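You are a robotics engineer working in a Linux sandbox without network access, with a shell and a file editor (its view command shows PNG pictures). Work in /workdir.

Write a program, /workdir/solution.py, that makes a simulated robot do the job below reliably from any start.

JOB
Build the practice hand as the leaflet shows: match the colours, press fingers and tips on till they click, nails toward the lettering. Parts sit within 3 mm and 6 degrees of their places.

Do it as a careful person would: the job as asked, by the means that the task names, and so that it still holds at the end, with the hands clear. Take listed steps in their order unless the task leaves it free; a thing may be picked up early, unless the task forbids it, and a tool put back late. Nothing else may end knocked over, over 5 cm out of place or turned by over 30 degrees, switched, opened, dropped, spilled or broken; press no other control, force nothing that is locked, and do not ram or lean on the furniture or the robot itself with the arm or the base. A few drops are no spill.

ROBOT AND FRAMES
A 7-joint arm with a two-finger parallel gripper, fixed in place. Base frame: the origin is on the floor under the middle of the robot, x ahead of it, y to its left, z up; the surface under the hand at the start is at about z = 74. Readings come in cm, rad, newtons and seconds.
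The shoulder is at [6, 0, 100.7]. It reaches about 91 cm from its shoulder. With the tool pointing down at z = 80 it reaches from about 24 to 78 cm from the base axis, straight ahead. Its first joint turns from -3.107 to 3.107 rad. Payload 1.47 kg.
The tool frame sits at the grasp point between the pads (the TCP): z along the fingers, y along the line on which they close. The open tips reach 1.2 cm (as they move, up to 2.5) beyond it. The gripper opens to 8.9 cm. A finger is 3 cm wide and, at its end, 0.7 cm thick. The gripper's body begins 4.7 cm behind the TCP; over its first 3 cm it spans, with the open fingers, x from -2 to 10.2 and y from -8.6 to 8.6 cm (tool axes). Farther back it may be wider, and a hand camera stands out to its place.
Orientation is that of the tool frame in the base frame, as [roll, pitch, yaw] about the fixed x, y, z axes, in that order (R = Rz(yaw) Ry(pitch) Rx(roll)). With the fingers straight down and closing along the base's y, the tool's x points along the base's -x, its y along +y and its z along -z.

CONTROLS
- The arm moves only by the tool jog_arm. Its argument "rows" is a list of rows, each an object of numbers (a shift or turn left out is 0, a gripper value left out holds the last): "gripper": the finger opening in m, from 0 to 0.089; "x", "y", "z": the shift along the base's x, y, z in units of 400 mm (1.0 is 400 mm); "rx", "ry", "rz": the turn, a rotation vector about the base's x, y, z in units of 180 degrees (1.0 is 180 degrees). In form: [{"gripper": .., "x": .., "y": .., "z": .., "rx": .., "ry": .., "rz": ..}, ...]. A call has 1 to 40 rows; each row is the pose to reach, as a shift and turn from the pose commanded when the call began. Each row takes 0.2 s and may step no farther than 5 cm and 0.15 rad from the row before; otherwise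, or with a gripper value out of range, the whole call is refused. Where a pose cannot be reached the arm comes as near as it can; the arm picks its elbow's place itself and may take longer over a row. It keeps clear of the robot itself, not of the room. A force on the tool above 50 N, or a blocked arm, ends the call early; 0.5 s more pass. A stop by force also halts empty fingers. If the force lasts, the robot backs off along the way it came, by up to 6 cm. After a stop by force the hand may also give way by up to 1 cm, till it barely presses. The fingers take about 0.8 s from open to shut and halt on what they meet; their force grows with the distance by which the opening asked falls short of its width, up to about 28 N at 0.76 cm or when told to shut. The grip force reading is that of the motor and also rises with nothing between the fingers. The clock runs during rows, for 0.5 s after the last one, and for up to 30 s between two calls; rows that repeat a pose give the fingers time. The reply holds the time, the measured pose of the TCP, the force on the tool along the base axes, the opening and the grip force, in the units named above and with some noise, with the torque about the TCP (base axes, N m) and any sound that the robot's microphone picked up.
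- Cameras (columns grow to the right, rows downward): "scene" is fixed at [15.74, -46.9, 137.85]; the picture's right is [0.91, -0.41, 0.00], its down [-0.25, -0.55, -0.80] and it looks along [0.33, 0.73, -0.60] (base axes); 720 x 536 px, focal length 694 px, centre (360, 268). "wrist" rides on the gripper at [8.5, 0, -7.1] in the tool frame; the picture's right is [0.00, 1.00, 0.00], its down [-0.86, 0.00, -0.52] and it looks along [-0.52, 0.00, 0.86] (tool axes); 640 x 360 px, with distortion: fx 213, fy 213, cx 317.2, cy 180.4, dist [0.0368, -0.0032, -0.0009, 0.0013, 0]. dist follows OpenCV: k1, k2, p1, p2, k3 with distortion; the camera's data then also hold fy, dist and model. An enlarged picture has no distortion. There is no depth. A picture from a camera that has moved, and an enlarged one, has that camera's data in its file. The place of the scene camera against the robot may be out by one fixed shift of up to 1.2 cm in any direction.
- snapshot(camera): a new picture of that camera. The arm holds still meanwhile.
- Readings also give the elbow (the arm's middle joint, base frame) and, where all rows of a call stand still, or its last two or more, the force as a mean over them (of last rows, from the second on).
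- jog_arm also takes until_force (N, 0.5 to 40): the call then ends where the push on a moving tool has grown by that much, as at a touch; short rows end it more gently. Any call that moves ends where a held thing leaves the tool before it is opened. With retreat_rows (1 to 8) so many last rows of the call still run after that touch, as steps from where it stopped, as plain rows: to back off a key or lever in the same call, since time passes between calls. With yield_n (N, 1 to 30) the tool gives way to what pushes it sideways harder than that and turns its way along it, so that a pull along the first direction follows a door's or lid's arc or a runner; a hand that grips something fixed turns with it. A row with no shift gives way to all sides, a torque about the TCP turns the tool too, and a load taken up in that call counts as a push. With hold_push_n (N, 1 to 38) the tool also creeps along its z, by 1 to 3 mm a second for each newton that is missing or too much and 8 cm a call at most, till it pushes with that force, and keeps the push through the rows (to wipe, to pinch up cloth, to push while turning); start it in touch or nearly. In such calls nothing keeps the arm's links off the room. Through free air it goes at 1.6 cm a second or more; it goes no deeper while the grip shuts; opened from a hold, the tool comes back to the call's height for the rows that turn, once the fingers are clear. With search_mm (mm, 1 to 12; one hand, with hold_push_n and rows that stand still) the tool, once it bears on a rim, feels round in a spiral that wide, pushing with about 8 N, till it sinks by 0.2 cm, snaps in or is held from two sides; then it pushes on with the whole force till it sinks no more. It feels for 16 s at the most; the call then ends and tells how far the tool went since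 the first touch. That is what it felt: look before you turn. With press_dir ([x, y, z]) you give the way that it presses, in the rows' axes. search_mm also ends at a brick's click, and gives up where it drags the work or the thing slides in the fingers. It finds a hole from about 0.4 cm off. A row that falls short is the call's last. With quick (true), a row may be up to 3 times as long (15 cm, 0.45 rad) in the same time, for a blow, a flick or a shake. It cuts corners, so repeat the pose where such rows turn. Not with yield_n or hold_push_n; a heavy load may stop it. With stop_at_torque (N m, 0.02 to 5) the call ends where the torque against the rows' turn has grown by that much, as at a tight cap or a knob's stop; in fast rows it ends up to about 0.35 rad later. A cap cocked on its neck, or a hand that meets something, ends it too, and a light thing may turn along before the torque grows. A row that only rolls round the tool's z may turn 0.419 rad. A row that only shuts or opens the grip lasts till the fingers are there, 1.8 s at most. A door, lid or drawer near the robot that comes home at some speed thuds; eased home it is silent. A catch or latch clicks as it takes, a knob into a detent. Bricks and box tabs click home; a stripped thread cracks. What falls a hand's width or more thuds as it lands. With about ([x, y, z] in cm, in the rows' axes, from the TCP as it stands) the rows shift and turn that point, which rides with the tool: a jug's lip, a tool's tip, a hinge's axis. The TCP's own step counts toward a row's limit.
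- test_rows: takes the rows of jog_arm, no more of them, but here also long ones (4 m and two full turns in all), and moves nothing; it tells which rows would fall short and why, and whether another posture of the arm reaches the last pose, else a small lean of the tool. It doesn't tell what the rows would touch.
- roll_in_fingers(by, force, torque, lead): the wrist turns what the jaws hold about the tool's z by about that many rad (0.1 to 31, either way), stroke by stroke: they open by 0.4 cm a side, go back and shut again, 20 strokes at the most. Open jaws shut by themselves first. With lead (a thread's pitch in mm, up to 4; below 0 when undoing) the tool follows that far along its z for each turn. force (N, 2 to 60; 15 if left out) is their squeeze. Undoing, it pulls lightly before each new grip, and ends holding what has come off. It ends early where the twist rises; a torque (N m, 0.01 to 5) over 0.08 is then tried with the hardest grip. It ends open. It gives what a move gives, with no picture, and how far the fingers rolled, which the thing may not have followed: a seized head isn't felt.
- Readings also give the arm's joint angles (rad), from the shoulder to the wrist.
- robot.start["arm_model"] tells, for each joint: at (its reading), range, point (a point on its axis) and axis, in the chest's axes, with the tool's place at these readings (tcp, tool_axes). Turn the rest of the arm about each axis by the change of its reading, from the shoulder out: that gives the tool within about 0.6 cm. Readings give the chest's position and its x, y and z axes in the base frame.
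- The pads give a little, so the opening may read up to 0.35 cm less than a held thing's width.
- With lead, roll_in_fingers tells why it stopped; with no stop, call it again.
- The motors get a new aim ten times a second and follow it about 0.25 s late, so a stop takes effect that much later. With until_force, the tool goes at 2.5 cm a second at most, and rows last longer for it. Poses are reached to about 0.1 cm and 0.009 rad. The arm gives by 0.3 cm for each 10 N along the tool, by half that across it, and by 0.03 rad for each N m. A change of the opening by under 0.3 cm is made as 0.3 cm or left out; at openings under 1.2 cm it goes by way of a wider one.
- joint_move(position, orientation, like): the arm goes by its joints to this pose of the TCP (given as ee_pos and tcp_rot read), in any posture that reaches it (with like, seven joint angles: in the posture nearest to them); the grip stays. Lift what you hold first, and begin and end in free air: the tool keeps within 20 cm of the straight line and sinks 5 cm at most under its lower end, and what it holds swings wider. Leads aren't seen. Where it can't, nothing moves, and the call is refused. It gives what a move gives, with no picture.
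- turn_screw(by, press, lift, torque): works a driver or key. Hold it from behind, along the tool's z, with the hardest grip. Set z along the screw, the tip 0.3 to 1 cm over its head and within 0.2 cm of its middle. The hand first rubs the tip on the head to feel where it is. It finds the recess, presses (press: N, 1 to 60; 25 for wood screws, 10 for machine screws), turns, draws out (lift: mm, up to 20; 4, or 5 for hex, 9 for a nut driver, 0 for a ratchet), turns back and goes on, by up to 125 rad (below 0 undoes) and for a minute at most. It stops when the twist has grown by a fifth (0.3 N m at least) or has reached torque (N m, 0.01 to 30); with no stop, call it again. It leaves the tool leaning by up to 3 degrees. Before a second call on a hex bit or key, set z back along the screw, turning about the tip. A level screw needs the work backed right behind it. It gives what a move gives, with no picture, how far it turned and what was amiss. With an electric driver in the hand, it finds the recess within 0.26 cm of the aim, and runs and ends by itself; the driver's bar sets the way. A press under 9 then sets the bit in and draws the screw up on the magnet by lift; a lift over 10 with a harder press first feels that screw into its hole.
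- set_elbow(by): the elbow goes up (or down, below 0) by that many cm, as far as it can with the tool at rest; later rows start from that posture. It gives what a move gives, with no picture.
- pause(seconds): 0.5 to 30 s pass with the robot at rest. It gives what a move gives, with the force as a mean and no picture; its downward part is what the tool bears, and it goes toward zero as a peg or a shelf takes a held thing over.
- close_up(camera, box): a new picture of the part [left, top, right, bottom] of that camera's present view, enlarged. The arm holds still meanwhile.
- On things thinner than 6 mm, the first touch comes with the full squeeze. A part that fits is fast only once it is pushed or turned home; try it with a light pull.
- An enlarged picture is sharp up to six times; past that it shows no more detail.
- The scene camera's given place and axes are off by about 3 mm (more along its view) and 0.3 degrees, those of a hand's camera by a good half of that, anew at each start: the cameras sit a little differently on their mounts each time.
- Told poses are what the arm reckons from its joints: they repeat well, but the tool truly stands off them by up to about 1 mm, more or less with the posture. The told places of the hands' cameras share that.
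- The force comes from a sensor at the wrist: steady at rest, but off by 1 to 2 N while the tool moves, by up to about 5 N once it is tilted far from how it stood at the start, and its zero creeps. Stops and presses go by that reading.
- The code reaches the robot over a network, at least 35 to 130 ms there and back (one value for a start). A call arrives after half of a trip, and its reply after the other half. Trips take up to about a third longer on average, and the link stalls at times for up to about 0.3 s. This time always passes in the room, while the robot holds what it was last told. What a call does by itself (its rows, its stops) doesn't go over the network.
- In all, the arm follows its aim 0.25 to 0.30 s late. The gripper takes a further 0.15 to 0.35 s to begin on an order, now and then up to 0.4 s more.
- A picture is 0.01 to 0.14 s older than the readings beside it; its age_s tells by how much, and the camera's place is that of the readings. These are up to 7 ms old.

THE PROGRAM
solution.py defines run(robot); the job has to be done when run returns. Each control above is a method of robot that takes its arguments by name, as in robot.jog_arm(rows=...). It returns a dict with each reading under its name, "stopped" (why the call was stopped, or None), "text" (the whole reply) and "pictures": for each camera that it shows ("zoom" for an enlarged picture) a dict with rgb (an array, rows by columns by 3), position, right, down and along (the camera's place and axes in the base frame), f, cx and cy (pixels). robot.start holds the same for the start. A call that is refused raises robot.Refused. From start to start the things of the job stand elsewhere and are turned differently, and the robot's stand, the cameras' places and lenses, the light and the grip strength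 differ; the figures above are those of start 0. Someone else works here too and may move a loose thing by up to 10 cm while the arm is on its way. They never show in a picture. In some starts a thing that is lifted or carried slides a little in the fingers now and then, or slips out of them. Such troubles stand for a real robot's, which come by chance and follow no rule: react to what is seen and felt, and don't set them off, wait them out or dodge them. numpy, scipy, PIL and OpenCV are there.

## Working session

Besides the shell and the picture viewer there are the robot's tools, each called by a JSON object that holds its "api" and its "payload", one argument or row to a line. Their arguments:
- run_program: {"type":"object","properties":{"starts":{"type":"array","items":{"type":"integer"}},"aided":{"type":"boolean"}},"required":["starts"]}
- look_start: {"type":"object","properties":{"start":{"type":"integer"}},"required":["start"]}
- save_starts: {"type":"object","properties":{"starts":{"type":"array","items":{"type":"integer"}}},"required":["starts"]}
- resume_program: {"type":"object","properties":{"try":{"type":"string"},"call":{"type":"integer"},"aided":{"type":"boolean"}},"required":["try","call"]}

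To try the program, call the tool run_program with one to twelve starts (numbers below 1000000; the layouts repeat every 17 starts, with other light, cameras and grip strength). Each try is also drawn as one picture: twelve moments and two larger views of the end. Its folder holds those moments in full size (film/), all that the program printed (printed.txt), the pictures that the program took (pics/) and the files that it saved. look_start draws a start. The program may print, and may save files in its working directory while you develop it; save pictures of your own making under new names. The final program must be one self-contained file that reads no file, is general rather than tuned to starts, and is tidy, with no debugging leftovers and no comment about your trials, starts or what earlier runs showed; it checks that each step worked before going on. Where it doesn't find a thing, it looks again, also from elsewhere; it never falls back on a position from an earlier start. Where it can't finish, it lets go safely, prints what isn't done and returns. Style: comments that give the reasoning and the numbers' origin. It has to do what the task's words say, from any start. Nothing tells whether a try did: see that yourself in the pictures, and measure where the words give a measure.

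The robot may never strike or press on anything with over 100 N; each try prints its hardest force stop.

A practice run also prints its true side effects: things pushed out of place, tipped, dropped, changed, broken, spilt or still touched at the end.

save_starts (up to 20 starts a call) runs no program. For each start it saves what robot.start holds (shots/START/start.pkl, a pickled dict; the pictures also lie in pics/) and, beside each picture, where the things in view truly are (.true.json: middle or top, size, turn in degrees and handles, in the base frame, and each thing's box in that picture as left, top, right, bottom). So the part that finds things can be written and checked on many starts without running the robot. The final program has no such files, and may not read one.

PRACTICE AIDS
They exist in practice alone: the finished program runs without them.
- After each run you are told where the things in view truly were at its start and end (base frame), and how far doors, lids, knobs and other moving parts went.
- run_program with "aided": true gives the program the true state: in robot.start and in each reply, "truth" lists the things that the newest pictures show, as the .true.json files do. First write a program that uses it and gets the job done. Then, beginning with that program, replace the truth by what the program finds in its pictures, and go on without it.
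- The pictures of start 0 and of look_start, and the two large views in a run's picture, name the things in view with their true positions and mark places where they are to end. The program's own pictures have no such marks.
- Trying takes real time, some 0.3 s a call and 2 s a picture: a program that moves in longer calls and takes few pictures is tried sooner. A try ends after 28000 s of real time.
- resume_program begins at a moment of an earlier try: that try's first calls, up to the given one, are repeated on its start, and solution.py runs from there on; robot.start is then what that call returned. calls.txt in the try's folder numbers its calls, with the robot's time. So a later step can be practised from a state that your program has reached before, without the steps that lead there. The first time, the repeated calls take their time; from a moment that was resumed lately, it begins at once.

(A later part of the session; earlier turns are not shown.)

```bash
cd /workdir; cat src/g_room.py
```

```text
# ---------------------------------------------------------------- room to move

def surface(pieces, spacing):
    """Points all over convex pieces, about so far apart."""
    points = []
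    for corners in pieces:
        for triangle in corners[ConvexHull(corners).simplices]:
            n = int(np.linalg.norm(triangle - np.roll(triangle, 1, 0), axis=1).max() / spacing) + 1
            i, j = np.triu_indices(n + 1)
            points.append(np.column_stack([i, j - i, n - j]) @ triangle / n)
    points = np.vstack(points)
    first = np.unique(np.round(points / (0.8 * spacing)), axis=0, return_index=True)[1]
    return np.vstack([points[first], *pieces]).astype(np.float32)


@functools.lru_cache(maxsize=None)
def hand_points(millimetres):
    opening = millimetres / 10
    return np.vstack([surface(jaws_solid(opening).corners, 0.3), surface(hand_pieces(opening), 0.8)])


def hand_at(tool, opening):
    return carry(tool, hand_points(round(10 * opening)))


class Clutter:
    """Height maps of the floor (table and boards) and of what stands on it.  What clears them
    at some pose can also come straight down to that pose."""
    CELL = 0.125
    MARGINS = (0.125, 0.25, 0.5, 1.0, 2.0)

    def __init__(self, things, boards, level):
        corners = np.vstack([carry(pose, solid.points) for solid, pose in things + boards] or [Z])
        self.corner = corners.min(0)[:2] - 10
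        self.count = 8 * (1 + (corners.max(0)[:2] + 10 - self.corner).astype(int))
        self.floor = self.widen(self.draw(boards, level), 2)
        self.tops, top, done = [], self.draw(things, 0), 0
        for cells in (round(margin / self.CELL) for margin in self.MARGINS):
            top, done = self.widen(top, cells - done), cells
            self.tops.append(top)
        # For the arm's links: cells of 1 cm, widened by 7 cm in all.
        self.coarse = self.widen(np.maximum(top[::8, ::8], self.floor[::8, ::8]), 5)

    def draw(self, things, ground):
        heights = np.full(self.count, ground, np.float32)
        for solid, pose in things:
            for corners, planes in zip(solid.corners, solid.planes):
                corners, planes = carry(pose, corners), planes @ inverse(pose)
                cells = (corners[:, :2] - self.corner) / self.CELL - 0.5
                low = cells.min(0).astype(int)
                mask = np.zeros(cells.max(0).astype(int) + 2 - low, np.uint8)
                hull = cv2.convexHull(np.round(16 * (cells - low)[:, ::-1]).astype(np.int32))
                i, j = (np.argwhere(cv2.fillConvexPoly(mask, hull, 1, shift=4)) + low).T
                places = np.column_stack([self.corner + self.CELL * (np.column_stack([i, j]) + 0.5),
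                                          np.zeros(len(i)), np.ones(len(i))])
                roofs = planes[planes[:, 2] > 0.3]
                top = np.min(-places @ roofs.T / roofs[:, 2], axis=1, initial=corners[:, 2].max())
                heights[i, j] = np.maximum(heights[i, j], top)
        return heights

    @staticmethod
    def widen(heights, cells):
        for i in range(cells):      # squares and crosses in turn make nearly a disc
            heights = cv2.dilate(heights, cv2.getStructuringElement(
                cv2.MORPH_RECT if i % 2 == 0 else cv2.MORPH_CROSS, (3, 3)))
        return heights

    def cells(self, points):
        return tuple(np.clip((points[:, :2] - self.corner) / self.CELL, 0, self.count - 1).astype(int).T)

    def gap(self, points):
        """The least height of the points over the floor."""
        return np.min(points[:, 2] - self.floor[self.cells(points)])

    def room(self, points):
        """The widest of the margins that all the points keep from the things."""
        cells, kept = self.cells(points), 0.0
        for margin, top in zip(self.MARGINS, self.tops):
            if np.any(points[:, 2] < top[cells] + margin):
                break
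            kept = margin
        return kept

    def spares(self, chain, joints):
        """Whether the wrist and the forearm, 6.5 cm in radius at most, keep clear."""
        tool, points, _ = chain.forward(joints)
        line = np.vstack([carry(tool, [[0, 0, -22], [0, 0, -25]]), np.linspace(points[4], points[3], 9)])
        i, j = self.cells(line)
        return np.all(line[:, 2] > self.coarse[i // 8, j // 8] + 7.5)


LEVEL = 0.12      # a slope: the longest finger has 0.14 with one end on a board's edge


class World:
    """What is known to stand on the table."""

    def __init__(self):
        self.level = 74.0
        self.parts = make_parts()
        self.base, self.ring, self.palm = self.parts[:3]
        self.base.built = self.base.home = self.base.right = True
        self.boards, self.fixtures = [], []
        self.marks = []           # points that are known to be on the table

    def things(self, *without):
        return self.fixtures + [(part.solid, part.pose) for part in self.parts
                                if part.pose is not None and part not in without]

    def clutter(self, *without):
        return Clutter(self.things(*without), self.boards, self.level)

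    def loose(self, near, within, *without):
        """The loose parts within so many cm of a point, the nearest first."""
        away = {part: np.linalg.norm((part.centre() - near)[:2]) for part in self.parts
                if part.pose is not None and not part.built and part not in without}
        return sorted((part for part in away if away[part] < within), key=away.get)

    def floor(self, points):
        """The height of what a part would lie on at each point: table, board or base."""
        heights = np.full(np.shape(points)[:-1], self.level)
        for solid, pose in self.boards:
            on = np.all(np.abs(carry(inverse(pose), points)[..., :2]) < solid.points.max(0)[:2], axis=-1)
            heights = np.where(on, self.level + BOARD_THICK, heights)
        if self.base.pose is not None:
            out = np.linalg.norm(carry(inverse(self.base.pose), points)[..., :2] / BASE_SIZE[:2], axis=-1)
            dome = np.interp(out, (0.4, 1), (BASE_CROWN, BASE_SIZE[2]))
            heights = np.where(out < 1, self.level + dome, heights)
        return heights

    def gap(self, part, pose):
        """How far a part at a pose is over the floor.  One that stands or lies level rests on
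        what is under its middle; one that leans, on whatever it meets first."""
        points = carry(pose, part.solid.points)
        leans = LEVEL < abs(pose[2, 2]) < np.sqrt(1 - LEVEL ** 2)
        return np.min(points[:, 2] - self.floor(points if leans else part.centre(pose)))

    def settle(self, part, pose, eye):
        """A loose part's pose, slid along the line of sight till it rests on the floor."""
        sight = part.centre(pose) - eye
        poses = [shift(rise * sight / sight[2]) @ pose for rise in sorted(np.arange(-2, 2, 0.1), key=abs)]
        return min(poses, key=lambda pose: max(0.15, abs(self.gap(part, pose))))

    def on_floor(self, part, pose, cm=np.inf):
        """A prior for a loose part within so many cm of a pose.  Pictures from above tell its
        height and its pitch far worse than the floor does, unless it lies on other things."""
        centre, level = part.centre(pose), part.kind in ("finger", "tip") and abs(pose[2, 2]) < LEVEL
        if level:       # its taper lets the far end down by 1 to 3 degrees
            pitch = unit(np.cross(Z, pose[:3, 2])) * (pose[2, 2] + 0.03)
            pose = nudge(pose, np.append([0, 0, 0], pitch), centre)
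        gap = self.gap(part, pose)
        known = 0.25 if abs(gap) > 0.4 else 0.04 if pose[2, 2] > 0.99 else 0.08
        rests = resting(part, shift(-gap * (gap < 0.4) * Z) @ pose, known, 0.04 if level else 0.15)
        return lambda new: np.append(rests(new), (part.centre(new) - centre)[:2] / cm)

    def on_seat(self, part, cm, yaw=1.0):
        """A prior for a part that is built in, within so many cm and degrees of yaw of where it
        was last seen.  Its height is that of its seat."""
        guess = part.pose.copy()
        guess[2, 3] = self.level if part is self.base else self.seat(part)[2, 3]
        lean = dict(base=0.05, ring=0.2, palm=0.3).get(part.kind, 0.6)
        return near(guess, [cm, cm, 0.03], [lean, lean, yaw])

    def host(self, part):
        """What a part goes onto."""
        if part.kind == "tip":
            return next(p for p in self.parts if p.kind == "finger" and p.colour == part.colour)
        return self.palm if part.kind == "finger" else self.base

    def move(self, part, pose):
        """Notes a part's new pose; what is built onto it goes along."""
        for other in self.parts[1:]:
            if other.built and part.built and self.host(other) is part:
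                self.move(other, pose @ inverse(part.pose) @ other.pose)
        part.pose = pose

    def askew(self, part):
        """By how many degrees a tip's nail is turned from the lettering."""
        return heading((inverse(self.base.pose) @ part.pose)[:3, 0]) * (part.kind == "tip")

    def depth(self, part):
        """How far the post or the peg stands up from a part's seat."""
        ring = POST[2] - BASE_CROWN
        return dict(ring=ring, palm=ring - RING_SIZE[2]).get(part.kind, PEG_HEIGHT)

    def seat(self, part):
        """The pose that a part is to have, on its host as that stands now."""
        if part.kind in ("ring", "palm"):
            return self.base.pose @ shift(0, 0, BASE_CROWN + RING_SIZE[2] * (part.kind == "palm"))
        palm = self.palm.pose if self.palm.built else self.seat(self.palm)
        x, z = PALM_PEGS[part.colour]
        seat = palm @ shift(x, 0, z)
        if part.kind == "tip":
            finger = self.host(part)
            top = (finger.pose if finger.built else seat) @ shift(0, 0, FINGER_LENGTH[part.colour])
            seat = frame(seat[:3, :3], top[:3, 3])
        return seat
```

```bash
cd /workdir; cat src/h_plan.py
```

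```text
# ---------------------------------------------------------------- planning

# use: "fit" goes on to the seat; "stand" sets a lying part upright; "shift" moves it as it is.
Grasp = namedtuple("Grasp", "merit use tool held width opening joints", defaults=(None, None))


def pinches(pose, line, across, leans, depths, bite=0.26):
    """Ways to pinch a part along a line in it (two ends), the jaws closing along across:
    (tool, lean, length of the line between the pads).  The pads' lower corner goes so deep
    under the line's middle; the hand leans to either side, its camera up or down.  The line
    counts where the tips reach past it by bite: the rubber ends 1.1 mm short of them, and
    another 1.5 mm are for errors."""
    line = carry(pose, np.linspace(*line, 21))
    length = np.linalg.norm(line[-1] - line[0])
    up = pose[:3, 2] if abs(pose[2, 2]) > 0.7 else np.cross(pose[:3, 2], across)
    up = unit(up) * np.sign(up[2])
    grip = frame(np.column_stack([np.cross(across, up), across, up]), line[10])
    places = np.arange(-length / 2 - 0.5, length / 2 + 2.6, 0.25)
    for side, lean, x, depth in itertools.product((0, 180), leans, places, depths):
        tips = grip @ turn(Z, side) @ shift(x, 0, -depth) @ turn(Y, lean) @ shift(-1.58, 0, 0) @ DOWN
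        local = carry(inverse(tips), line)
        covered = length * np.mean((np.abs(local[:, 0]) < 1.3) & (local[:, 2] < -bite))
        if covered > 0.4:
            for camera in (0, 180):
                yield tips @ turn(Z, camera), lean, covered


def drop(held, opening):
    """How far a part falls from a hand that stands it up and goes down till it touches."""
    return max(0.0, -hand_at(inverse(held), opening)[:, 2].min())


def grasps(part, pose, aside=0.0):
    """All ways to take a part at a pose, whatever is around it, the best first.
    aside: how far along the part's x the pads are to lie when it is fitted."""
    found, lies = [], abs(pose[2, 2]) < 0.7

    def add(merit, use, tips, width, pose=pose):
        tool = tips @ shift(0, 0, -jaw_tip(width))
        found.append(Grasp(merit, use, tool, inverse(tool) @ pose, width))

    def add_lying(line, across, width, leans, depths, fall):
        for tips, lean, covered in pinches(pose, line, across, leans, depths):
            add(min(covered, 1.5) - 0.02 * lean - 4, "shift", tips, width)
            if angle(tips[:3, 2], -pose[:3, 2]) < 71:
                falls = drop(found[-1].held, width)
                if falls < fall:
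                    add(min(covered, 1.1) - 0.8 * falls / fall, "stand", tips, width)

    if part.kind in ("finger", "tip"):
        if part.kind == "finger":
            width, top = sum(FINGER_RADII[part.colour]) + 0.06, FINGER_LENGTH[part.colour] - 0.1
        else:       # a tip narrows from 1.7 cm up; its nail stands out to one side
            width, top = 2 * TIP_RADIUS[part.colour] + NAIL_RISE, 1.7
        if lies:
            line, across = (0.1 * Z, top * Z), unit(np.cross(Z, pose[:3, 2]))
            add_lying(line, across, width, (0, 12, 25, 30, 36, 45), (0.9, 0.75, 0.6), 0.9)
            # Beside a pin or a board's edge the jaws get down no farther than to its axis.  The
            # rubber still holds a round part 20 degrees above its widest, enough to move it.
            for depth in np.arange(0.45, -0.2, -0.1):
                for tips, lean, covered in pinches(pose, line, across, (0, 10), (depth,), -0.18):
                    add(min(covered, 1.5) - 0.02 * lean + 3 * depth - 6, "shift", tips, width)
            return sorted(found, key=lambda g: -g.merit)
        # In the hand the jaws must close from front to back, or the neighbours are in the way.
        low = max(0.3, top - 3.4)
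        middle = -NAIL_RISE / 2 * (part.kind == "tip")
        for yaw in range(0, 360, 15):
            turned = pose @ turn(Z, yaw)
            if part.kind == "finger" or yaw == 0:
                for camera in (0, 180):
                    add(0, "fit", turned @ tool_pose((aside, middle, low), camera), width, turned)
            for lean in (0, 25):
                add(-3 - 0.02 * lean, "shift", turned @ tool_pose((0, 0, low + 0.03 * lean), 0, -lean), width)
    elif part.kind == "ring":
        for yaw in range(0, 180, 15):
            # Across a diagonal the ring may turn in the jaws: such a grip only moves it.
            uses = ((0, "fit"), (-3, "shift")) if yaw % 90 == 0 else ((-4, "shift"),)
            across = (pose @ turn(Z, yaw))[:3, 0]
            width = np.ptp(part.solid.points @ turn(Z, yaw)[:3, 0])
            for tips, lean, covered in pinches(pose, (0.35 * Z, 1.1 * Z), across,
                                               (0, 15, 30, 40, 50, 58), (0.55, 0.7)):
                off = abs(carry(inverse(tips), carry(pose, 0.7 * Z))[0])
                for merit, use in uses * bool(off < 1.0):
                    add(merit + covered - 0.02 * lean - 0.3 * off + 0.14 * (5.8 - width), use, tips, width)
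    else:
        pegs, pegs_width = (9.1 * Z, 9.9 * Z), 2 * (PALM_PEGS["purple"][0] + PEG_RADIUS)
        if lies:
            add_lying(pegs, pose[:3, 0], pegs_width, (55, 60, 65), (0.7, 0.85, 1.0), 0.3)
            add_lying((0.1 * Z, 1.4 * Z), pose[:3, 0], 2 * PALM_PROFILE[0][1], (25, 35, 45), (0.6, 0.9), 1.5)
        else:
            for yaw, lean in itertools.product((0, 180), (0, 10, 20, 30, 40, -10, -20, -30, -40)):
                tips = pose @ tool_pose((0, 0, 7.0), yaw, lean) @ shift(0, 0, 2.0)
                add(-0.03 * abs(lean), "fit", tips, 3.2)
                add(-0.03 * abs(lean) - 3, "shift", tips, 3.2)
            for tips, lean, covered in pinches(pose, pegs, pose[:3, 0], (0, 15, 25, 35, 45), (0.35, 0.5)):
                add(covered - 0.02 * lean - 4.5, "shift", tips, pegs_width)
    return sorted(found, key=lambda g: -g.merit)


class Planner:
    """Finds postures, paths, grasps and free places."""

    def __init__(self, arm, world):
        self.arm, self.chain, self.world = arm, arm.chain, world

    def bearing(self, point):
        return heading(point - self.chain.shoulder)

    def distance(self, point):
        return np.linalg.norm((point - self.chain.shoulder)[:2])

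    def posture(self, tool, clutter, guess=None, slack=0.0):
        """Easy joint angles for a pose, with the arm clear of the table and of its own stand;
        or None."""
        ahead = np.radians(self.bearing(tool[:3, 3]))
        if np.linalg.norm(carry(tool, -24.7 * Z) - self.chain.shoulder) > 73:      # the links' length
            return None
        guesses = [[ahead, 0.5, 0, 1.5, roll, 1.1, 0] for roll in (0, 1.5, -1.5)]
        for start in guesses if guess is None else [guess]:
            joints = self.chain.solve(tool, start)
            if (joints is not None and self.chain.easy(joints, slack) and clutter.spares(self.chain, joints)
                    and self.distance(self.chain.forward(joints)[1][4]) > 18):
                return joints

    def present(self):
        """The arm's posture as it would be with the elbow up."""
        joints = self.chain.solve(self.arm.aim, self.arm.joints)
        return self.arm.joints if joints is None else joints

    def load(self, tool, opening, cargo):
        """The points of the hand and of what it holds, given as (solid, pose in the tool)."""
        points = hand_at(tool, opening)
        return np.vstack([points, carry(tool @ cargo[1], cargo[0].points)]) if cargo else points

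    def above(self, tool, opening, cargo, clutter, least):
        """The lowest pose over one, by least or more, from which the hand is free to travel."""
        for rise in np.arange(least, 30):
            points = self.load(shift(rise * Z) @ tool, opening, cargo)
            if clutter.room(points) >= 1 and clutter.gap(points) > 1.5:
                break
        return shift(rise * Z) @ tool

    def reach(self, tool, opening, cargo, clutter):
        """The posture for a pose that the arm can also come down to; or None."""
        joints = self.posture(tool, clutter)
        if joints is not None and self.posture(self.above(tool, opening, cargo, clutter, 5),
                                               clutter, joints) is not None:
            return joints

    def leg(self, start, end, clutter, cargo, opening):
        """The tool's poses, a row apart, while the joints turn evenly from one (pose, joint
        angles) to another; or None if that way is not clear."""
        change = end[1] - start[1]
        shares = np.linspace(0, 1, 4 + int(np.abs(change[:6]).max() / 0.04 + abs(change[6]) / 0.2))
        errors = [pose[:3, 3] - self.chain.forward(joints)[0][:3, 3] for pose, joints in (start, end)]

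        def at(share):
            error = (1 - share) * errors[0] + share * errors[1]
            return shift(error) @ self.chain.forward(start[1] + share * change)[0]

        tools = [at(share) for share in shares]
        for share, tool in zip(shares[1:-1], tools[1:-1]):
            # The margin grows with the distance from the ends.
            spare = min(2.0, 0.4 * apart(tool, start[0]), 0.4 * apart(tool, end[0]))
            points = self.load(shift(-spare * Z) @ tool, opening, cargo)
            if (clutter.room(points) < 0.5 or clutter.gap(points) < 0.8
                    or not clutter.spares(self.chain, start[1] + share * change)):
                return None
        # On the way down the tool goes at half speed: there the table would back a knock.
        rows = np.cumsum([0] + [max(apart(a, b) / 4.0, twist(a, b) / 7, (a[2, 3] - b[2, 3]) / 2.0)
                                for a, b in zip(tools, tools[1:])])
        marks = np.linspace(0, rows[-1], int(rows[-1]) + 2)[1:-1]
        # The arm lags and would cut the corner at the end: it gets a row to catch up.
        return [at(share) for share in np.interp(marks, rows, shares)] + [end[0]] * 2

    def route(self, goal, joints, clutter, cargo, opening):
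        """The poses of a clear way to a goal, as low as it may be: up, across and down."""
        ends = ((self.arm.aim, self.present()), (goal, joints))
        for height in min(self.arm.tool[2, 3], goal[2, 3]) + np.array([0, 4, 8, 12, 17, 23, 30, 38]):
            stops = [ends[0]]
            for tool, angles in ends:
                rise = height - tool[2, 3]
                inward = unit((self.chain.shoulder - tool[:3, 3]) * [1, 1, 0])
                for back in (0, 0.3 * rise, 0.7 * rise) * bool(rise > 1):
                    raised = shift(rise * Z + back * inward) @ tool
                    there = self.chain.solve(raised, angles)
                    if there is not None and abs(there[6] - angles[6]) < 1 and self.chain.easy(there, 0.2):
                        stops.append((raised, there))
                        break
            stops.append(ends[1])
            poses = []
            for start, end in zip(stops, stops[1:]):
                leg = self.leg(start, end, clutter, cargo, opening)
                if leg is None:
                    break
                poses += leg
            else:
                return poses[:-1]

    def viewpoint(self, target, yaw, slant, distance, off, clutter, cargo=None, screens=()):
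        """A free pose and posture with the camera at a distance from a target, as near as may be
        to a yaw and to a slant of its line of sight (toward the camera's side).  That line runs
        at least off degrees from the fingers' direction, and past the screens."""
        wishes = itertools.product(range(-180, 180, 15), (0, 12, 24, 36, 48, -12, -24, -36, -48), (0, 5, 11))
        best = (np.inf, None)
        for cost, turned, slanted, more in sorted(
                (abs(turned) / 40 + abs(slanted - slant) / 25 + more / 6, turned, slanted, more)
                for turned, slanted, more in wishes):
            if cost >= best[0] - 0.2:
                break
            # The picture begins at -9 degrees; beyond 24 a held thing may be in the way.
            tool = tool_pose((0, 0, 0), yaw + turned, np.clip(0, off - slanted, 24 - slanted))
            sight = (turn(Z, yaw + turned) @ turn(Y, -slanted))[:3, 2]
            eye = target + (distance + more) * sight
            tool = shift(eye - self.arm.camera(tool)[:3, 3]) @ tool
            points = self.load(tool, self.arm.opening, cargo)
            if (clutter.room(points) >= 2 and clutter.gap(points) > 2
                    and first_met(screens, eye, -sight[None])[0][0] > distance + more - 1.2):
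                joints = self.posture(tool, clutter)
                if joints is not None and cost + 2 * self.chain.strain(joints) < best[0]:
                    best = cost + 2 * self.chain.strain(joints), (tool, joints)
        return best[1]

    def seats(self, part, held, clutter, slack=0.0):
        """The tool poses and postures that put a held part in its seat, the handiest first."""
        found = []
        for yaw in (0, 180) if part.kind == "ring" else (0,):
            tool = self.world.seat(part) @ turn(Z, yaw) @ inverse(held)
            joints = self.posture(tool, clutter, slack=slack)
            over = shift(6 * Z) @ tool
            if (joints is not None and self.posture(over, clutter, joints, slack) is not None
                    and clutter.room(hand_at(shift(9 * Z * (part.kind in ("finger", "tip"))) @ tool, 5)) > 0):
                found.append((tool, joints))
        return sorted(found, key=lambda t: self.chain.strain(t[1]))

    def aside(self, part):
        """The pads are nearly as wide as the gap between two neighbours: keep off a tall one."""
        if part.kind not in ("finger", "tip"):
            return 0.0
        seat = self.world.seat(part)
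        tall = [carry(inverse(seat), p.pose[:3, 3])[0] for p in self.world.parts[3:] if p.built
                and p.colour != part.colour and carry(p.pose, p.solid.points)[:, 2].max() > seat[2, 3] + 0.3]
        tall += [2.0] * (part.colour == "red")          # the palm stands beside the thumb
        return -0.25 * sum({np.sign(x) for x in tall if abs(x) < 2.6})

    def grasp(self, part, pose=None, uses=("fit", "stand", "shift"), like=None, within=180, clutter=None):
        """The best grasp that has room, is in reach and leads on; or None.  Of good ones it takes
        one that is turned little from the pose like, and by within degrees at most."""
        misses, pose = (part.misses, part.pose) if pose is None else ([], pose)
        clutter = clutter or self.world.clutter(part)
        own = Clutter([(part.solid, pose)], [], 0)
        fair, postures = [], {}
        for grasp in grasps(part, pose, self.aside(part)):
            if fair and grasp.merit < max(g.merit for g in fair):
                break
            turned = 0 if like is None else twist(like, grasp.tool)
            shut = hand_at(grasp.tool, grasp.width)
            if grasp.use not in uses or turned > within or clutter.gap(shut) < 0.06:
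                continue
            room, opening = 0, None
            for gap in (0.6, 0.4, 0.28):
                wide = min(grasp.width + 2 * gap + 0.4 * (part.kind == "palm"), 8.8)
                points = hand_at(grasp.tool, wide)
                free = min(clutter.room(points), clutter.room(shut), own.room(points), gap - 0.1)
                if free > room and clutter.gap(points) > 0.06:
                    room, opening = free, wide
            if not room:
                continue
            key = (grasp.use == "fit", *np.round([grasp.tool[:3, :2], grasp.held[:3, :2]], 2).ravel())
            if key not in postures:
                joints = self.reach(grasp.tool, opening, None, clutter)
                onward = [joints] if joints is None or grasp.use != "fit" else [
                    there for _, there in self.seats(part, grasp.held, clutter)]
                postures[key] = (joints, onward[0]) if onward else (None, None)
            joints, onward = postures[key]
            if joints is not None:
                missed = sum(twist(miss, grasp.tool) < 4 and apart(miss, grasp.tool) < 0.45 for miss in misses)
                cost = (1.5 * (0.5 - room) + 1.5 * missed + 0.003 * turned
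                        + self.chain.strain(joints) + self.chain.strain(onward))
                fair.append(grasp._replace(merit=grasp.merit - cost, opening=opening, joints=joints))
        return max(fair, key=lambda g: g.merit, default=None)

    def blocker(self, part, *waiting):
        """A loose part that can be taken and has to go before another can; or None."""
        around = self.world.loose(part.centre(), 14, part, *waiting)
        for count, other in enumerate(around, 1):
            if self.grasp(part, clutter=self.world.clutter(part, *around[:count])):
                return other if self.grasp(other, uses=("stand", "shift")) else self.blocker(other, part, *waiting)

    def regrip(self, part):
        """A grasp of a part that is on its seat, like the one that put it there; or None.  The
        hand leans if it has to: over the thumb its body would meet the tip of the next finger."""
        clutter, found = self.world.clutter(part), []
        for grasp, lean in itertools.product(grasps(part, part.pose, self.aside(part)), (0, 15, -15, 30, -30)):
            if grasp.use == "fit" and twist(grasp.tool @ grasp.held, part.pose) < 1:
                pads = shift(0, 0, jaw_tip(grasp.width))
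                tool = shift(0.02 * abs(lean) * Z) @ grasp.tool @ pads @ turn(Y, lean) @ inverse(pads)
                wide = grasp.width + 1
                body = hand_at(tool, wide)[hand_at(np.eye(4), wide)[:, 2] < -2]
                joints = self.reach(tool, wide, None, clutter) if clutter.room(body) >= 0.25 else None
                if joints is not None:
                    found.append(Grasp(-abs(lean) - twist(tool, self.arm.tool) / 20, "fit", tool,
                                       inverse(tool) @ part.pose, grasp.width, wide, joints))
        return max(found, key=lambda grasp: grasp.merit, default=None)

    def spots(self, part, clutter, radius, near):
        """Flat, free places on the table, the most suitable first."""
        marks = np.array(self.world.marks)[:, :2]
        hull = ConvexHull(marks).equations
        places = block(*(np.arange(a, b, 1.5) for a, b in zip(marks.min(0), marks.max(0))), (0,))
        found = []
        for place in places:
            inside = -np.max(hull[:, :2] @ place[:2] + hull[:, 2])
            away = self.distance(place)
            if inside > radius and 34 < away < 66:
                place[2] = self.world.floor(place)
                foot, wide = (place + oval(0, r, count=12) for r in (radius, radius + 1.0))
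                level = np.all(self.world.floor(wide) == place[2])
                room = min(clutter.room(place + 2.1 * Z + oval(0, r, count=16)) for r in (0, radius, radius + 1))
                if level and room >= 1 and clutter.room(np.vstack([place, foot, wide]) + 0.3 * Z) >= 0.25:
                    # A part within 10 cm of another may be in the way when that one is taken.
                    crowd = sum(10 - np.linalg.norm((other.centre() - place)[:2])
                                for other in self.world.loose(place, 10, part))
                    found.append((0.05 * np.linalg.norm(place - near) + 0.1 * max(0, away - 54) - 0.5 * room
                                  - 0.2 * min(inside, 8) + 0.2 * crowd, place))
        return [place for _, place in sorted(found, key=lambda t: t[0])]

    def landing(self, part, grasp):
        """Where to set a held part down: the tool's pose and posture there, or None."""
        clutter = self.world.clutter(part)
        if grasp.use == "stand" or abs((grasp.tool @ grasp.held)[2, 2]) > 0.7:
            attitude = np.eye(4)
        else:       # it stays lying, but level
            was = grasp.tool @ grasp.held
            attitude = turn(unit(np.cross(was[:3, 2], Z)), angle(was[:3, 2], Z) - 90) @ frame(was[:3, :3])
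        shape = carry(attitude, part.solid.points)
        lowest = shape[shape[:, 2] < shape[:, 2].min() + 0.5]
        middle = np.append((lowest.min(0) + lowest.max(0))[:2] / 2, shape[:, 2].min())
        radius = np.linalg.norm((lowest - middle)[:, :2], axis=1).max() + 0.7
        attitude = shift(-middle) @ attitude
        falls = drop(grasp.held, grasp.width) if grasp.use == "stand" else 0.0
        tried, possible = [(miss @ grasp.held)[:3, 3] for miss in part.misses], []
        for place in self.spots(part, clutter, radius, self.arm.tool[:3, 3]):
            if any(np.linalg.norm(place - other) < 2.5 for other in tried) or len(possible) > 60:
                continue
            tried.append(place)
            ways = []
            for yaw in range(0, 360, 15):
                pose = upright(place, yaw) @ attitude
                tool = shift(falls * Z) @ pose @ inverse(grasp.held)
                points = self.load(tool, min(grasp.width + 1.2, 8.8), (part.solid, grasp.held))
                if clutter.room(points) >= 1 and clutter.gap(points) > -0.3:
                    joints = self.reach(tool, grasp.width, (part.solid, grasp.held), clutter)
                    if joints is not None:
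                        way = np.abs(joints - self.present()) @ [2, 2, 1, 2, 1, 1, 0.5]
                        ways.append((way + 5 * self.chain.strain(joints), pose, tool, joints))
            for _, pose, tool, joints in sorted(ways, key=lambda t: t[0])[:5]:
                # The part may turn a little as it is let go, and must still be good to take.
                if all(self.grasp(part, upright(place, more) @ shift(-place) @ pose, ("fit", "stand"),
                                  clutter=clutter) for more in (-10, 10)):
                    return tool, joints
                possible.append((tool, joints))
        return possible[0] if possible else None
```

```bash
cd /workdir; cat src/i_scout.py
```

```text
# ---------------------------------------------------------------- going about and looking

class Trouble(Exception):
    """A step did not go as planned."""


class Scout:
    """Moves the hand about and keeps what is known of the world up to date."""
    TOUCH = 4.0       # newtons: twice the error of the force reading in motion
    SURE = 0.62       # a right fit finds 0.75 of its edges or more, a wrong one under 0.6
    GONE = 0.35       # where a part is no more, next to none of its edges are found

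    def __init__(self, robot):
        self.arm, self.world = Arm(robot), World()
        self.plan = Planner(self.arm, self.world)
        self.holds = self.grasp = None          # the part in the jaws, and how it is held

    def cargo(self):
        return self.holds and (self.holds.solid, self.grasp.held)

    def move(self, *stops, **options):
        """Jogs, and makes sure of having arrived."""
        arm = self.arm
        arm.jog(*stops, **options)
        if arm.reply["stopped"] or apart(arm.tool, stops[-1]) > 0.5 or twist(arm.tool, stops[-1]) > 3:
            raise Trouble(arm.reply["stopped"] or "the arm falls short")

    def approach(self, goal):
        """Goes straight to a pose near things; a touch is trouble."""
        self.move(goal, step=0.5, until_force=self.TOUCH + 1)

    def rise(self, clutter, least=0):
        """Goes straight up till the hand is free to travel."""
        goal = self.plan.above(self.arm.aim, self.arm.opening, self.cargo(), clutter, least)
        if apart(goal, self.arm.aim) > 0.1:
            self.arm.jog(goal, step=2.0)

    def unwind(self):
        """Brings a twisted arm back to an easy posture, high enough for the hand to swing."""
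        arm, high = self.arm, self.world.level + 42
        arm.jog(shift((high - arm.tool[2, 3]) * Z) @ arm.aim)
        bearing = self.plan.bearing(arm.tool[:3, 3])
        goal = tool_pose(carry(upright([*arm.chain.shoulder[:2], high], bearing), 42 * X), bearing + 180)
        arm.swing(goal, self.plan.posture(goal, Clutter([], [], self.world.level)))

    def travel(self, goal, joints, clutter):
        arm = self.arm
        self.rise(clutter)
        if not arm.chain.easy(self.plan.present(), 0.2):
            self.unwind()
        poses = None if joints is None else self.plan.route(goal, joints, clutter, self.cargo(), arm.opening)
        if poses is None:
            raise Trouble("no clear way")
        for stretch in np.array_split(poses, len(poses) // 14 + 1):
            arm.lift_elbow()
            self.move(*stretch)
        TRACE("travelled", len(poses), joints, arm.joints - joints)

    def hover(self, tool, joints, least):
        """Travels to a place straight over a pose, higher by least or more."""
        clutter = self.world.clutter()
        goal = self.plan.above(tool, self.arm.opening, self.cargo(), clutter, least)
        self.travel(goal, self.plan.posture(goal, clutter, joints, 0.15), clutter)

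    def face(self, target, yaw, slant, distance, off, screens=(), clutter=None):
        """Brings the camera to a viewpoint."""
        clutter = clutter or self.world.clutter()
        found = self.plan.viewpoint(target, yaw, slant, distance, off, clutter, self.cargo(), screens)
        if found is None:
            raise Trouble("no viewpoint")
        self.travel(*found, clutter)

    def overlook(self, point):
        """Looks down on a point from over the height of the leaflet, whatever stands around."""
        point = np.append(point[:2], self.world.level)
        sky = Clutter([], [], self.world.level + 27)
        self.rise(self.world.clutter() if self.world.boards else sky)
        self.face(point, self.plan.bearing(point) + 180, 0, 42.5, 20, clutter=sky)
        return self.arm.view(point, 100)

    def tiles(self, point):
        """Views of 42 by 60 cm about a point, at 15 pixels to the cm."""
        yaw = heading(self.arm.tool[:3, 0])
        return [self.arm.view(carry(upright(point, yaw), place), 12)
                for place in block((-9, 9), (-9, 9), (0,))]

    def close_view(self, part, pose=None):
        return self.arm.view(part.centre(pose), 1.1 * part.solid.radius + 0.4)

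    def sweep(self, near):
        """Places to search from, all round the robot, the nearest to a point first."""
        bearing = self.plan.bearing(near)
        return [carry(upright(self.plan.chain.shoulder, bearing + more), 55 * X)
                for more in (0, 35, -35, 70, -70)]

    def survey(self):
        """Finds the boards, the base, the leaflet and all the parts."""
        arm, world = self.arm, self.world
        scene = arm.robot.start["pictures"]["scene"]
        views = [View(scene, camera_pose(scene)), arm.view(carry(arm.tool, 30 * Z), 100)]
        for view in views:
            view.balance()
        seen = [points.mean(0) for view in views
                for points in patches(view, "board", world.level + BOARD_THICK, 60, 600)]
        seen = [point for point in seen if 25 < self.plan.distance(point) < 95]
        middle = [(np.min(seen, 0) + np.max(seen, 0)) / 2] if seen else []
        wide, calibrated = [], False
        for point in middle + seen + self.sweep(arm.tool[:3, 3]):
            wide.append(self.overlook(point))
            arm.gains = arm.gains * wide[-1].balance()
            if not calibrated:
                calibrated = arm.calibrate()
                arm.grip(8.9)
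            boards = find_boards(wide, world.level)
            if all(pose is not None for pose in boards):
                break
        else:
            raise Trouble("the boards are not to be seen")
        TRACE("calibrated", calibrated, arm.mount[:3, 3], arm.gains)
        places = [pose[:3, 3] for pose in boards]
        tiles = [arm.view((places[0] + places[1]) / 2, 13)]
        for place in sorted(places, key=self.plan.distance, reverse=True):
            for side in (-8, 8):        # two viewpoints tell heights
                wide.append(self.overlook(carry(upright(place, self.plan.bearing(place)), side * Y)))
                tiles += self.tiles(place)
        for board, pose in zip(BOARDS, boards):
            solid = board_solid(board[0])
            pose = face_pins(board, fit(solid, pose, tiles, flat(pose, 0.05))[0], tiles)
            world.boards.append((solid, pose))
            world.fixtures.append((pins_solid(*board[1:]), pose))
            world.marks.extend(carry(pose, solid.points))
        if not self.recognise(world.base, tiles + wide):
            self.seek(world.base, (places[0] + places[1]) / 2)
        leaflet = find_leaflet(wide, world.base.pose)
        if leaflet is None:
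            raise Trouble("the leaflet is not to be seen")
        world.fixtures.append((leaflet_solid(), leaflet))
        world.marks.extend(carry(leaflet, [[-21, 0, 0], [21, 0, 0]]))
        # A finger's peg may pass for a nail, but not the other way round: tips come last.
        for part in sorted(world.parts[1:], key=lambda p: p.kind == "tip"):
            self.recognise(part, tiles)
        for part in world.parts[1:]:
            if part.pose is None:
                self.seek(part, places[part.kind in ("ring", "palm")])
        world.marks.extend(part.centre() for part in world.parts)
        TRACE("survey", views=tiles + wide)

    def recognise(self, part, views):
        """Searches views for a part; tells whether it was found."""
        world = self.world
        others = [thing for thing in world.things(part) if part is not world.base or thing in world.fixtures]
        floor = world.level + (part is not world.base) * BOARD_THICK / 2
        found = search(part, views, floor, others)
        TRACE("recognise", part, found)
        if not found or found[0][0] < self.SURE:
            return False
        pose = found[0][1]
        if not part.built:
            # From one viewpoint the distance is known least.
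            rested = world.settle(part, pose, views[0].eye)
            rested, quality = fit(part.solid, rested, views, world.on_floor(part, rested), others)
            TRACE("rested", part, quality, rested[:3, 3] - pose[:3, 3])
            pose = rested if quality > found[0][0] - 0.1 else pose
        if part is world.base:
            side = lettering(pose, views)
            TRACE("lettering", side)
            if abs(side) < 0.05:
                return False
            pose = pose @ turn(Z, 180 * (side < 0))
        world.move(part, pose)
        return True

    def seek(self, part, near):
        """Searches for a part: about a point first, then all over the table."""
        world = self.world
        if not part.built:
            part.pose = None
        around = [carry(upright(near, self.plan.bearing(near)), offset)
                  for offset in ((0, 0, 0), (-8, 14, 0), (-8, -14, 0))]
        for point in around + [pose[:3, 3] for _, pose in world.boards] + self.sweep(near):
            wide = self.overlook(point)
            if self.recognise(part, self.tiles(np.append(point[:2], world.level)) + [wide]):
                return
        raise Trouble(f"the {part.name} is not to be seen")

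    def confirm(self, part, views, prior, least=SURE, sure=SURE):
        """Fits a part anew where it is thought to be; tells whether it is there.  The fit is
        kept if it is sure."""
        pose, quality = fit(part.solid, part.pose, views, prior, self.world.things(part) + self.carried())
        TRACE("confirm", part, pose, quality, views=views)
        if quality >= sure:
            self.world.move(part, pose)
        return quality >= least

    def carried(self):
        return [(self.holds.solid, self.arm.tool @ self.grasp.held)] if self.holds else []

    def look_over(self, part, yaw):
        """Looks down on a loose part and on those around it.  It takes a second viewpoint to
        tell how one lies that does not stand."""
        world, centre = self.world, part.centre()
        close, around = [], []
        for slant in (0,) if part.pose[2, 2] > 0.99 else (0, 24):
            self.face(centre, yaw, slant, 16 + 2 * part.solid.radius, 14, world.things(part))
            close.append(self.close_view(part))
            around.append([self.arm.view(centre, radius) for radius in (6.5, 13)])
        lost = [] if self.confirm(part, close, world.on_floor(part, part.pose)) else [part]
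        for other in world.loose(centre, 20, part):
            views = [view for pair in around
                     for view in [view for view in pair if in_sight(other, view, world.things(other))][:1]]
            if views and not self.confirm(other, views, world.on_floor(other, other.pose, 0.2), self.GONE):
                lost.append(other)
        places = [other.centre() for other in lost]
        for other in lost:
            other.pose = None
        for other in lost:
            self.recognise(other, sum(around, close))
        for other, place in zip(lost, places):
            if other.pose is None:
                self.seek(other, place)
        if part in lost:
            raise Trouble(f"the {part.name} has moved")

    def check_base(self, target, yaw):
        """Looks straight down on a point of the hand, and makes sure that the base is where it was."""
        world, base = self.world, self.world.base
        self.face(target, yaw, 0, 15, 4, world.things())
        if not self.confirm(base, [self.arm.view(base.centre(), 10)], world.on_seat(base, 0.15)):
            self.seek(base, base.centre())
            raise Trouble("the base has moved")
```

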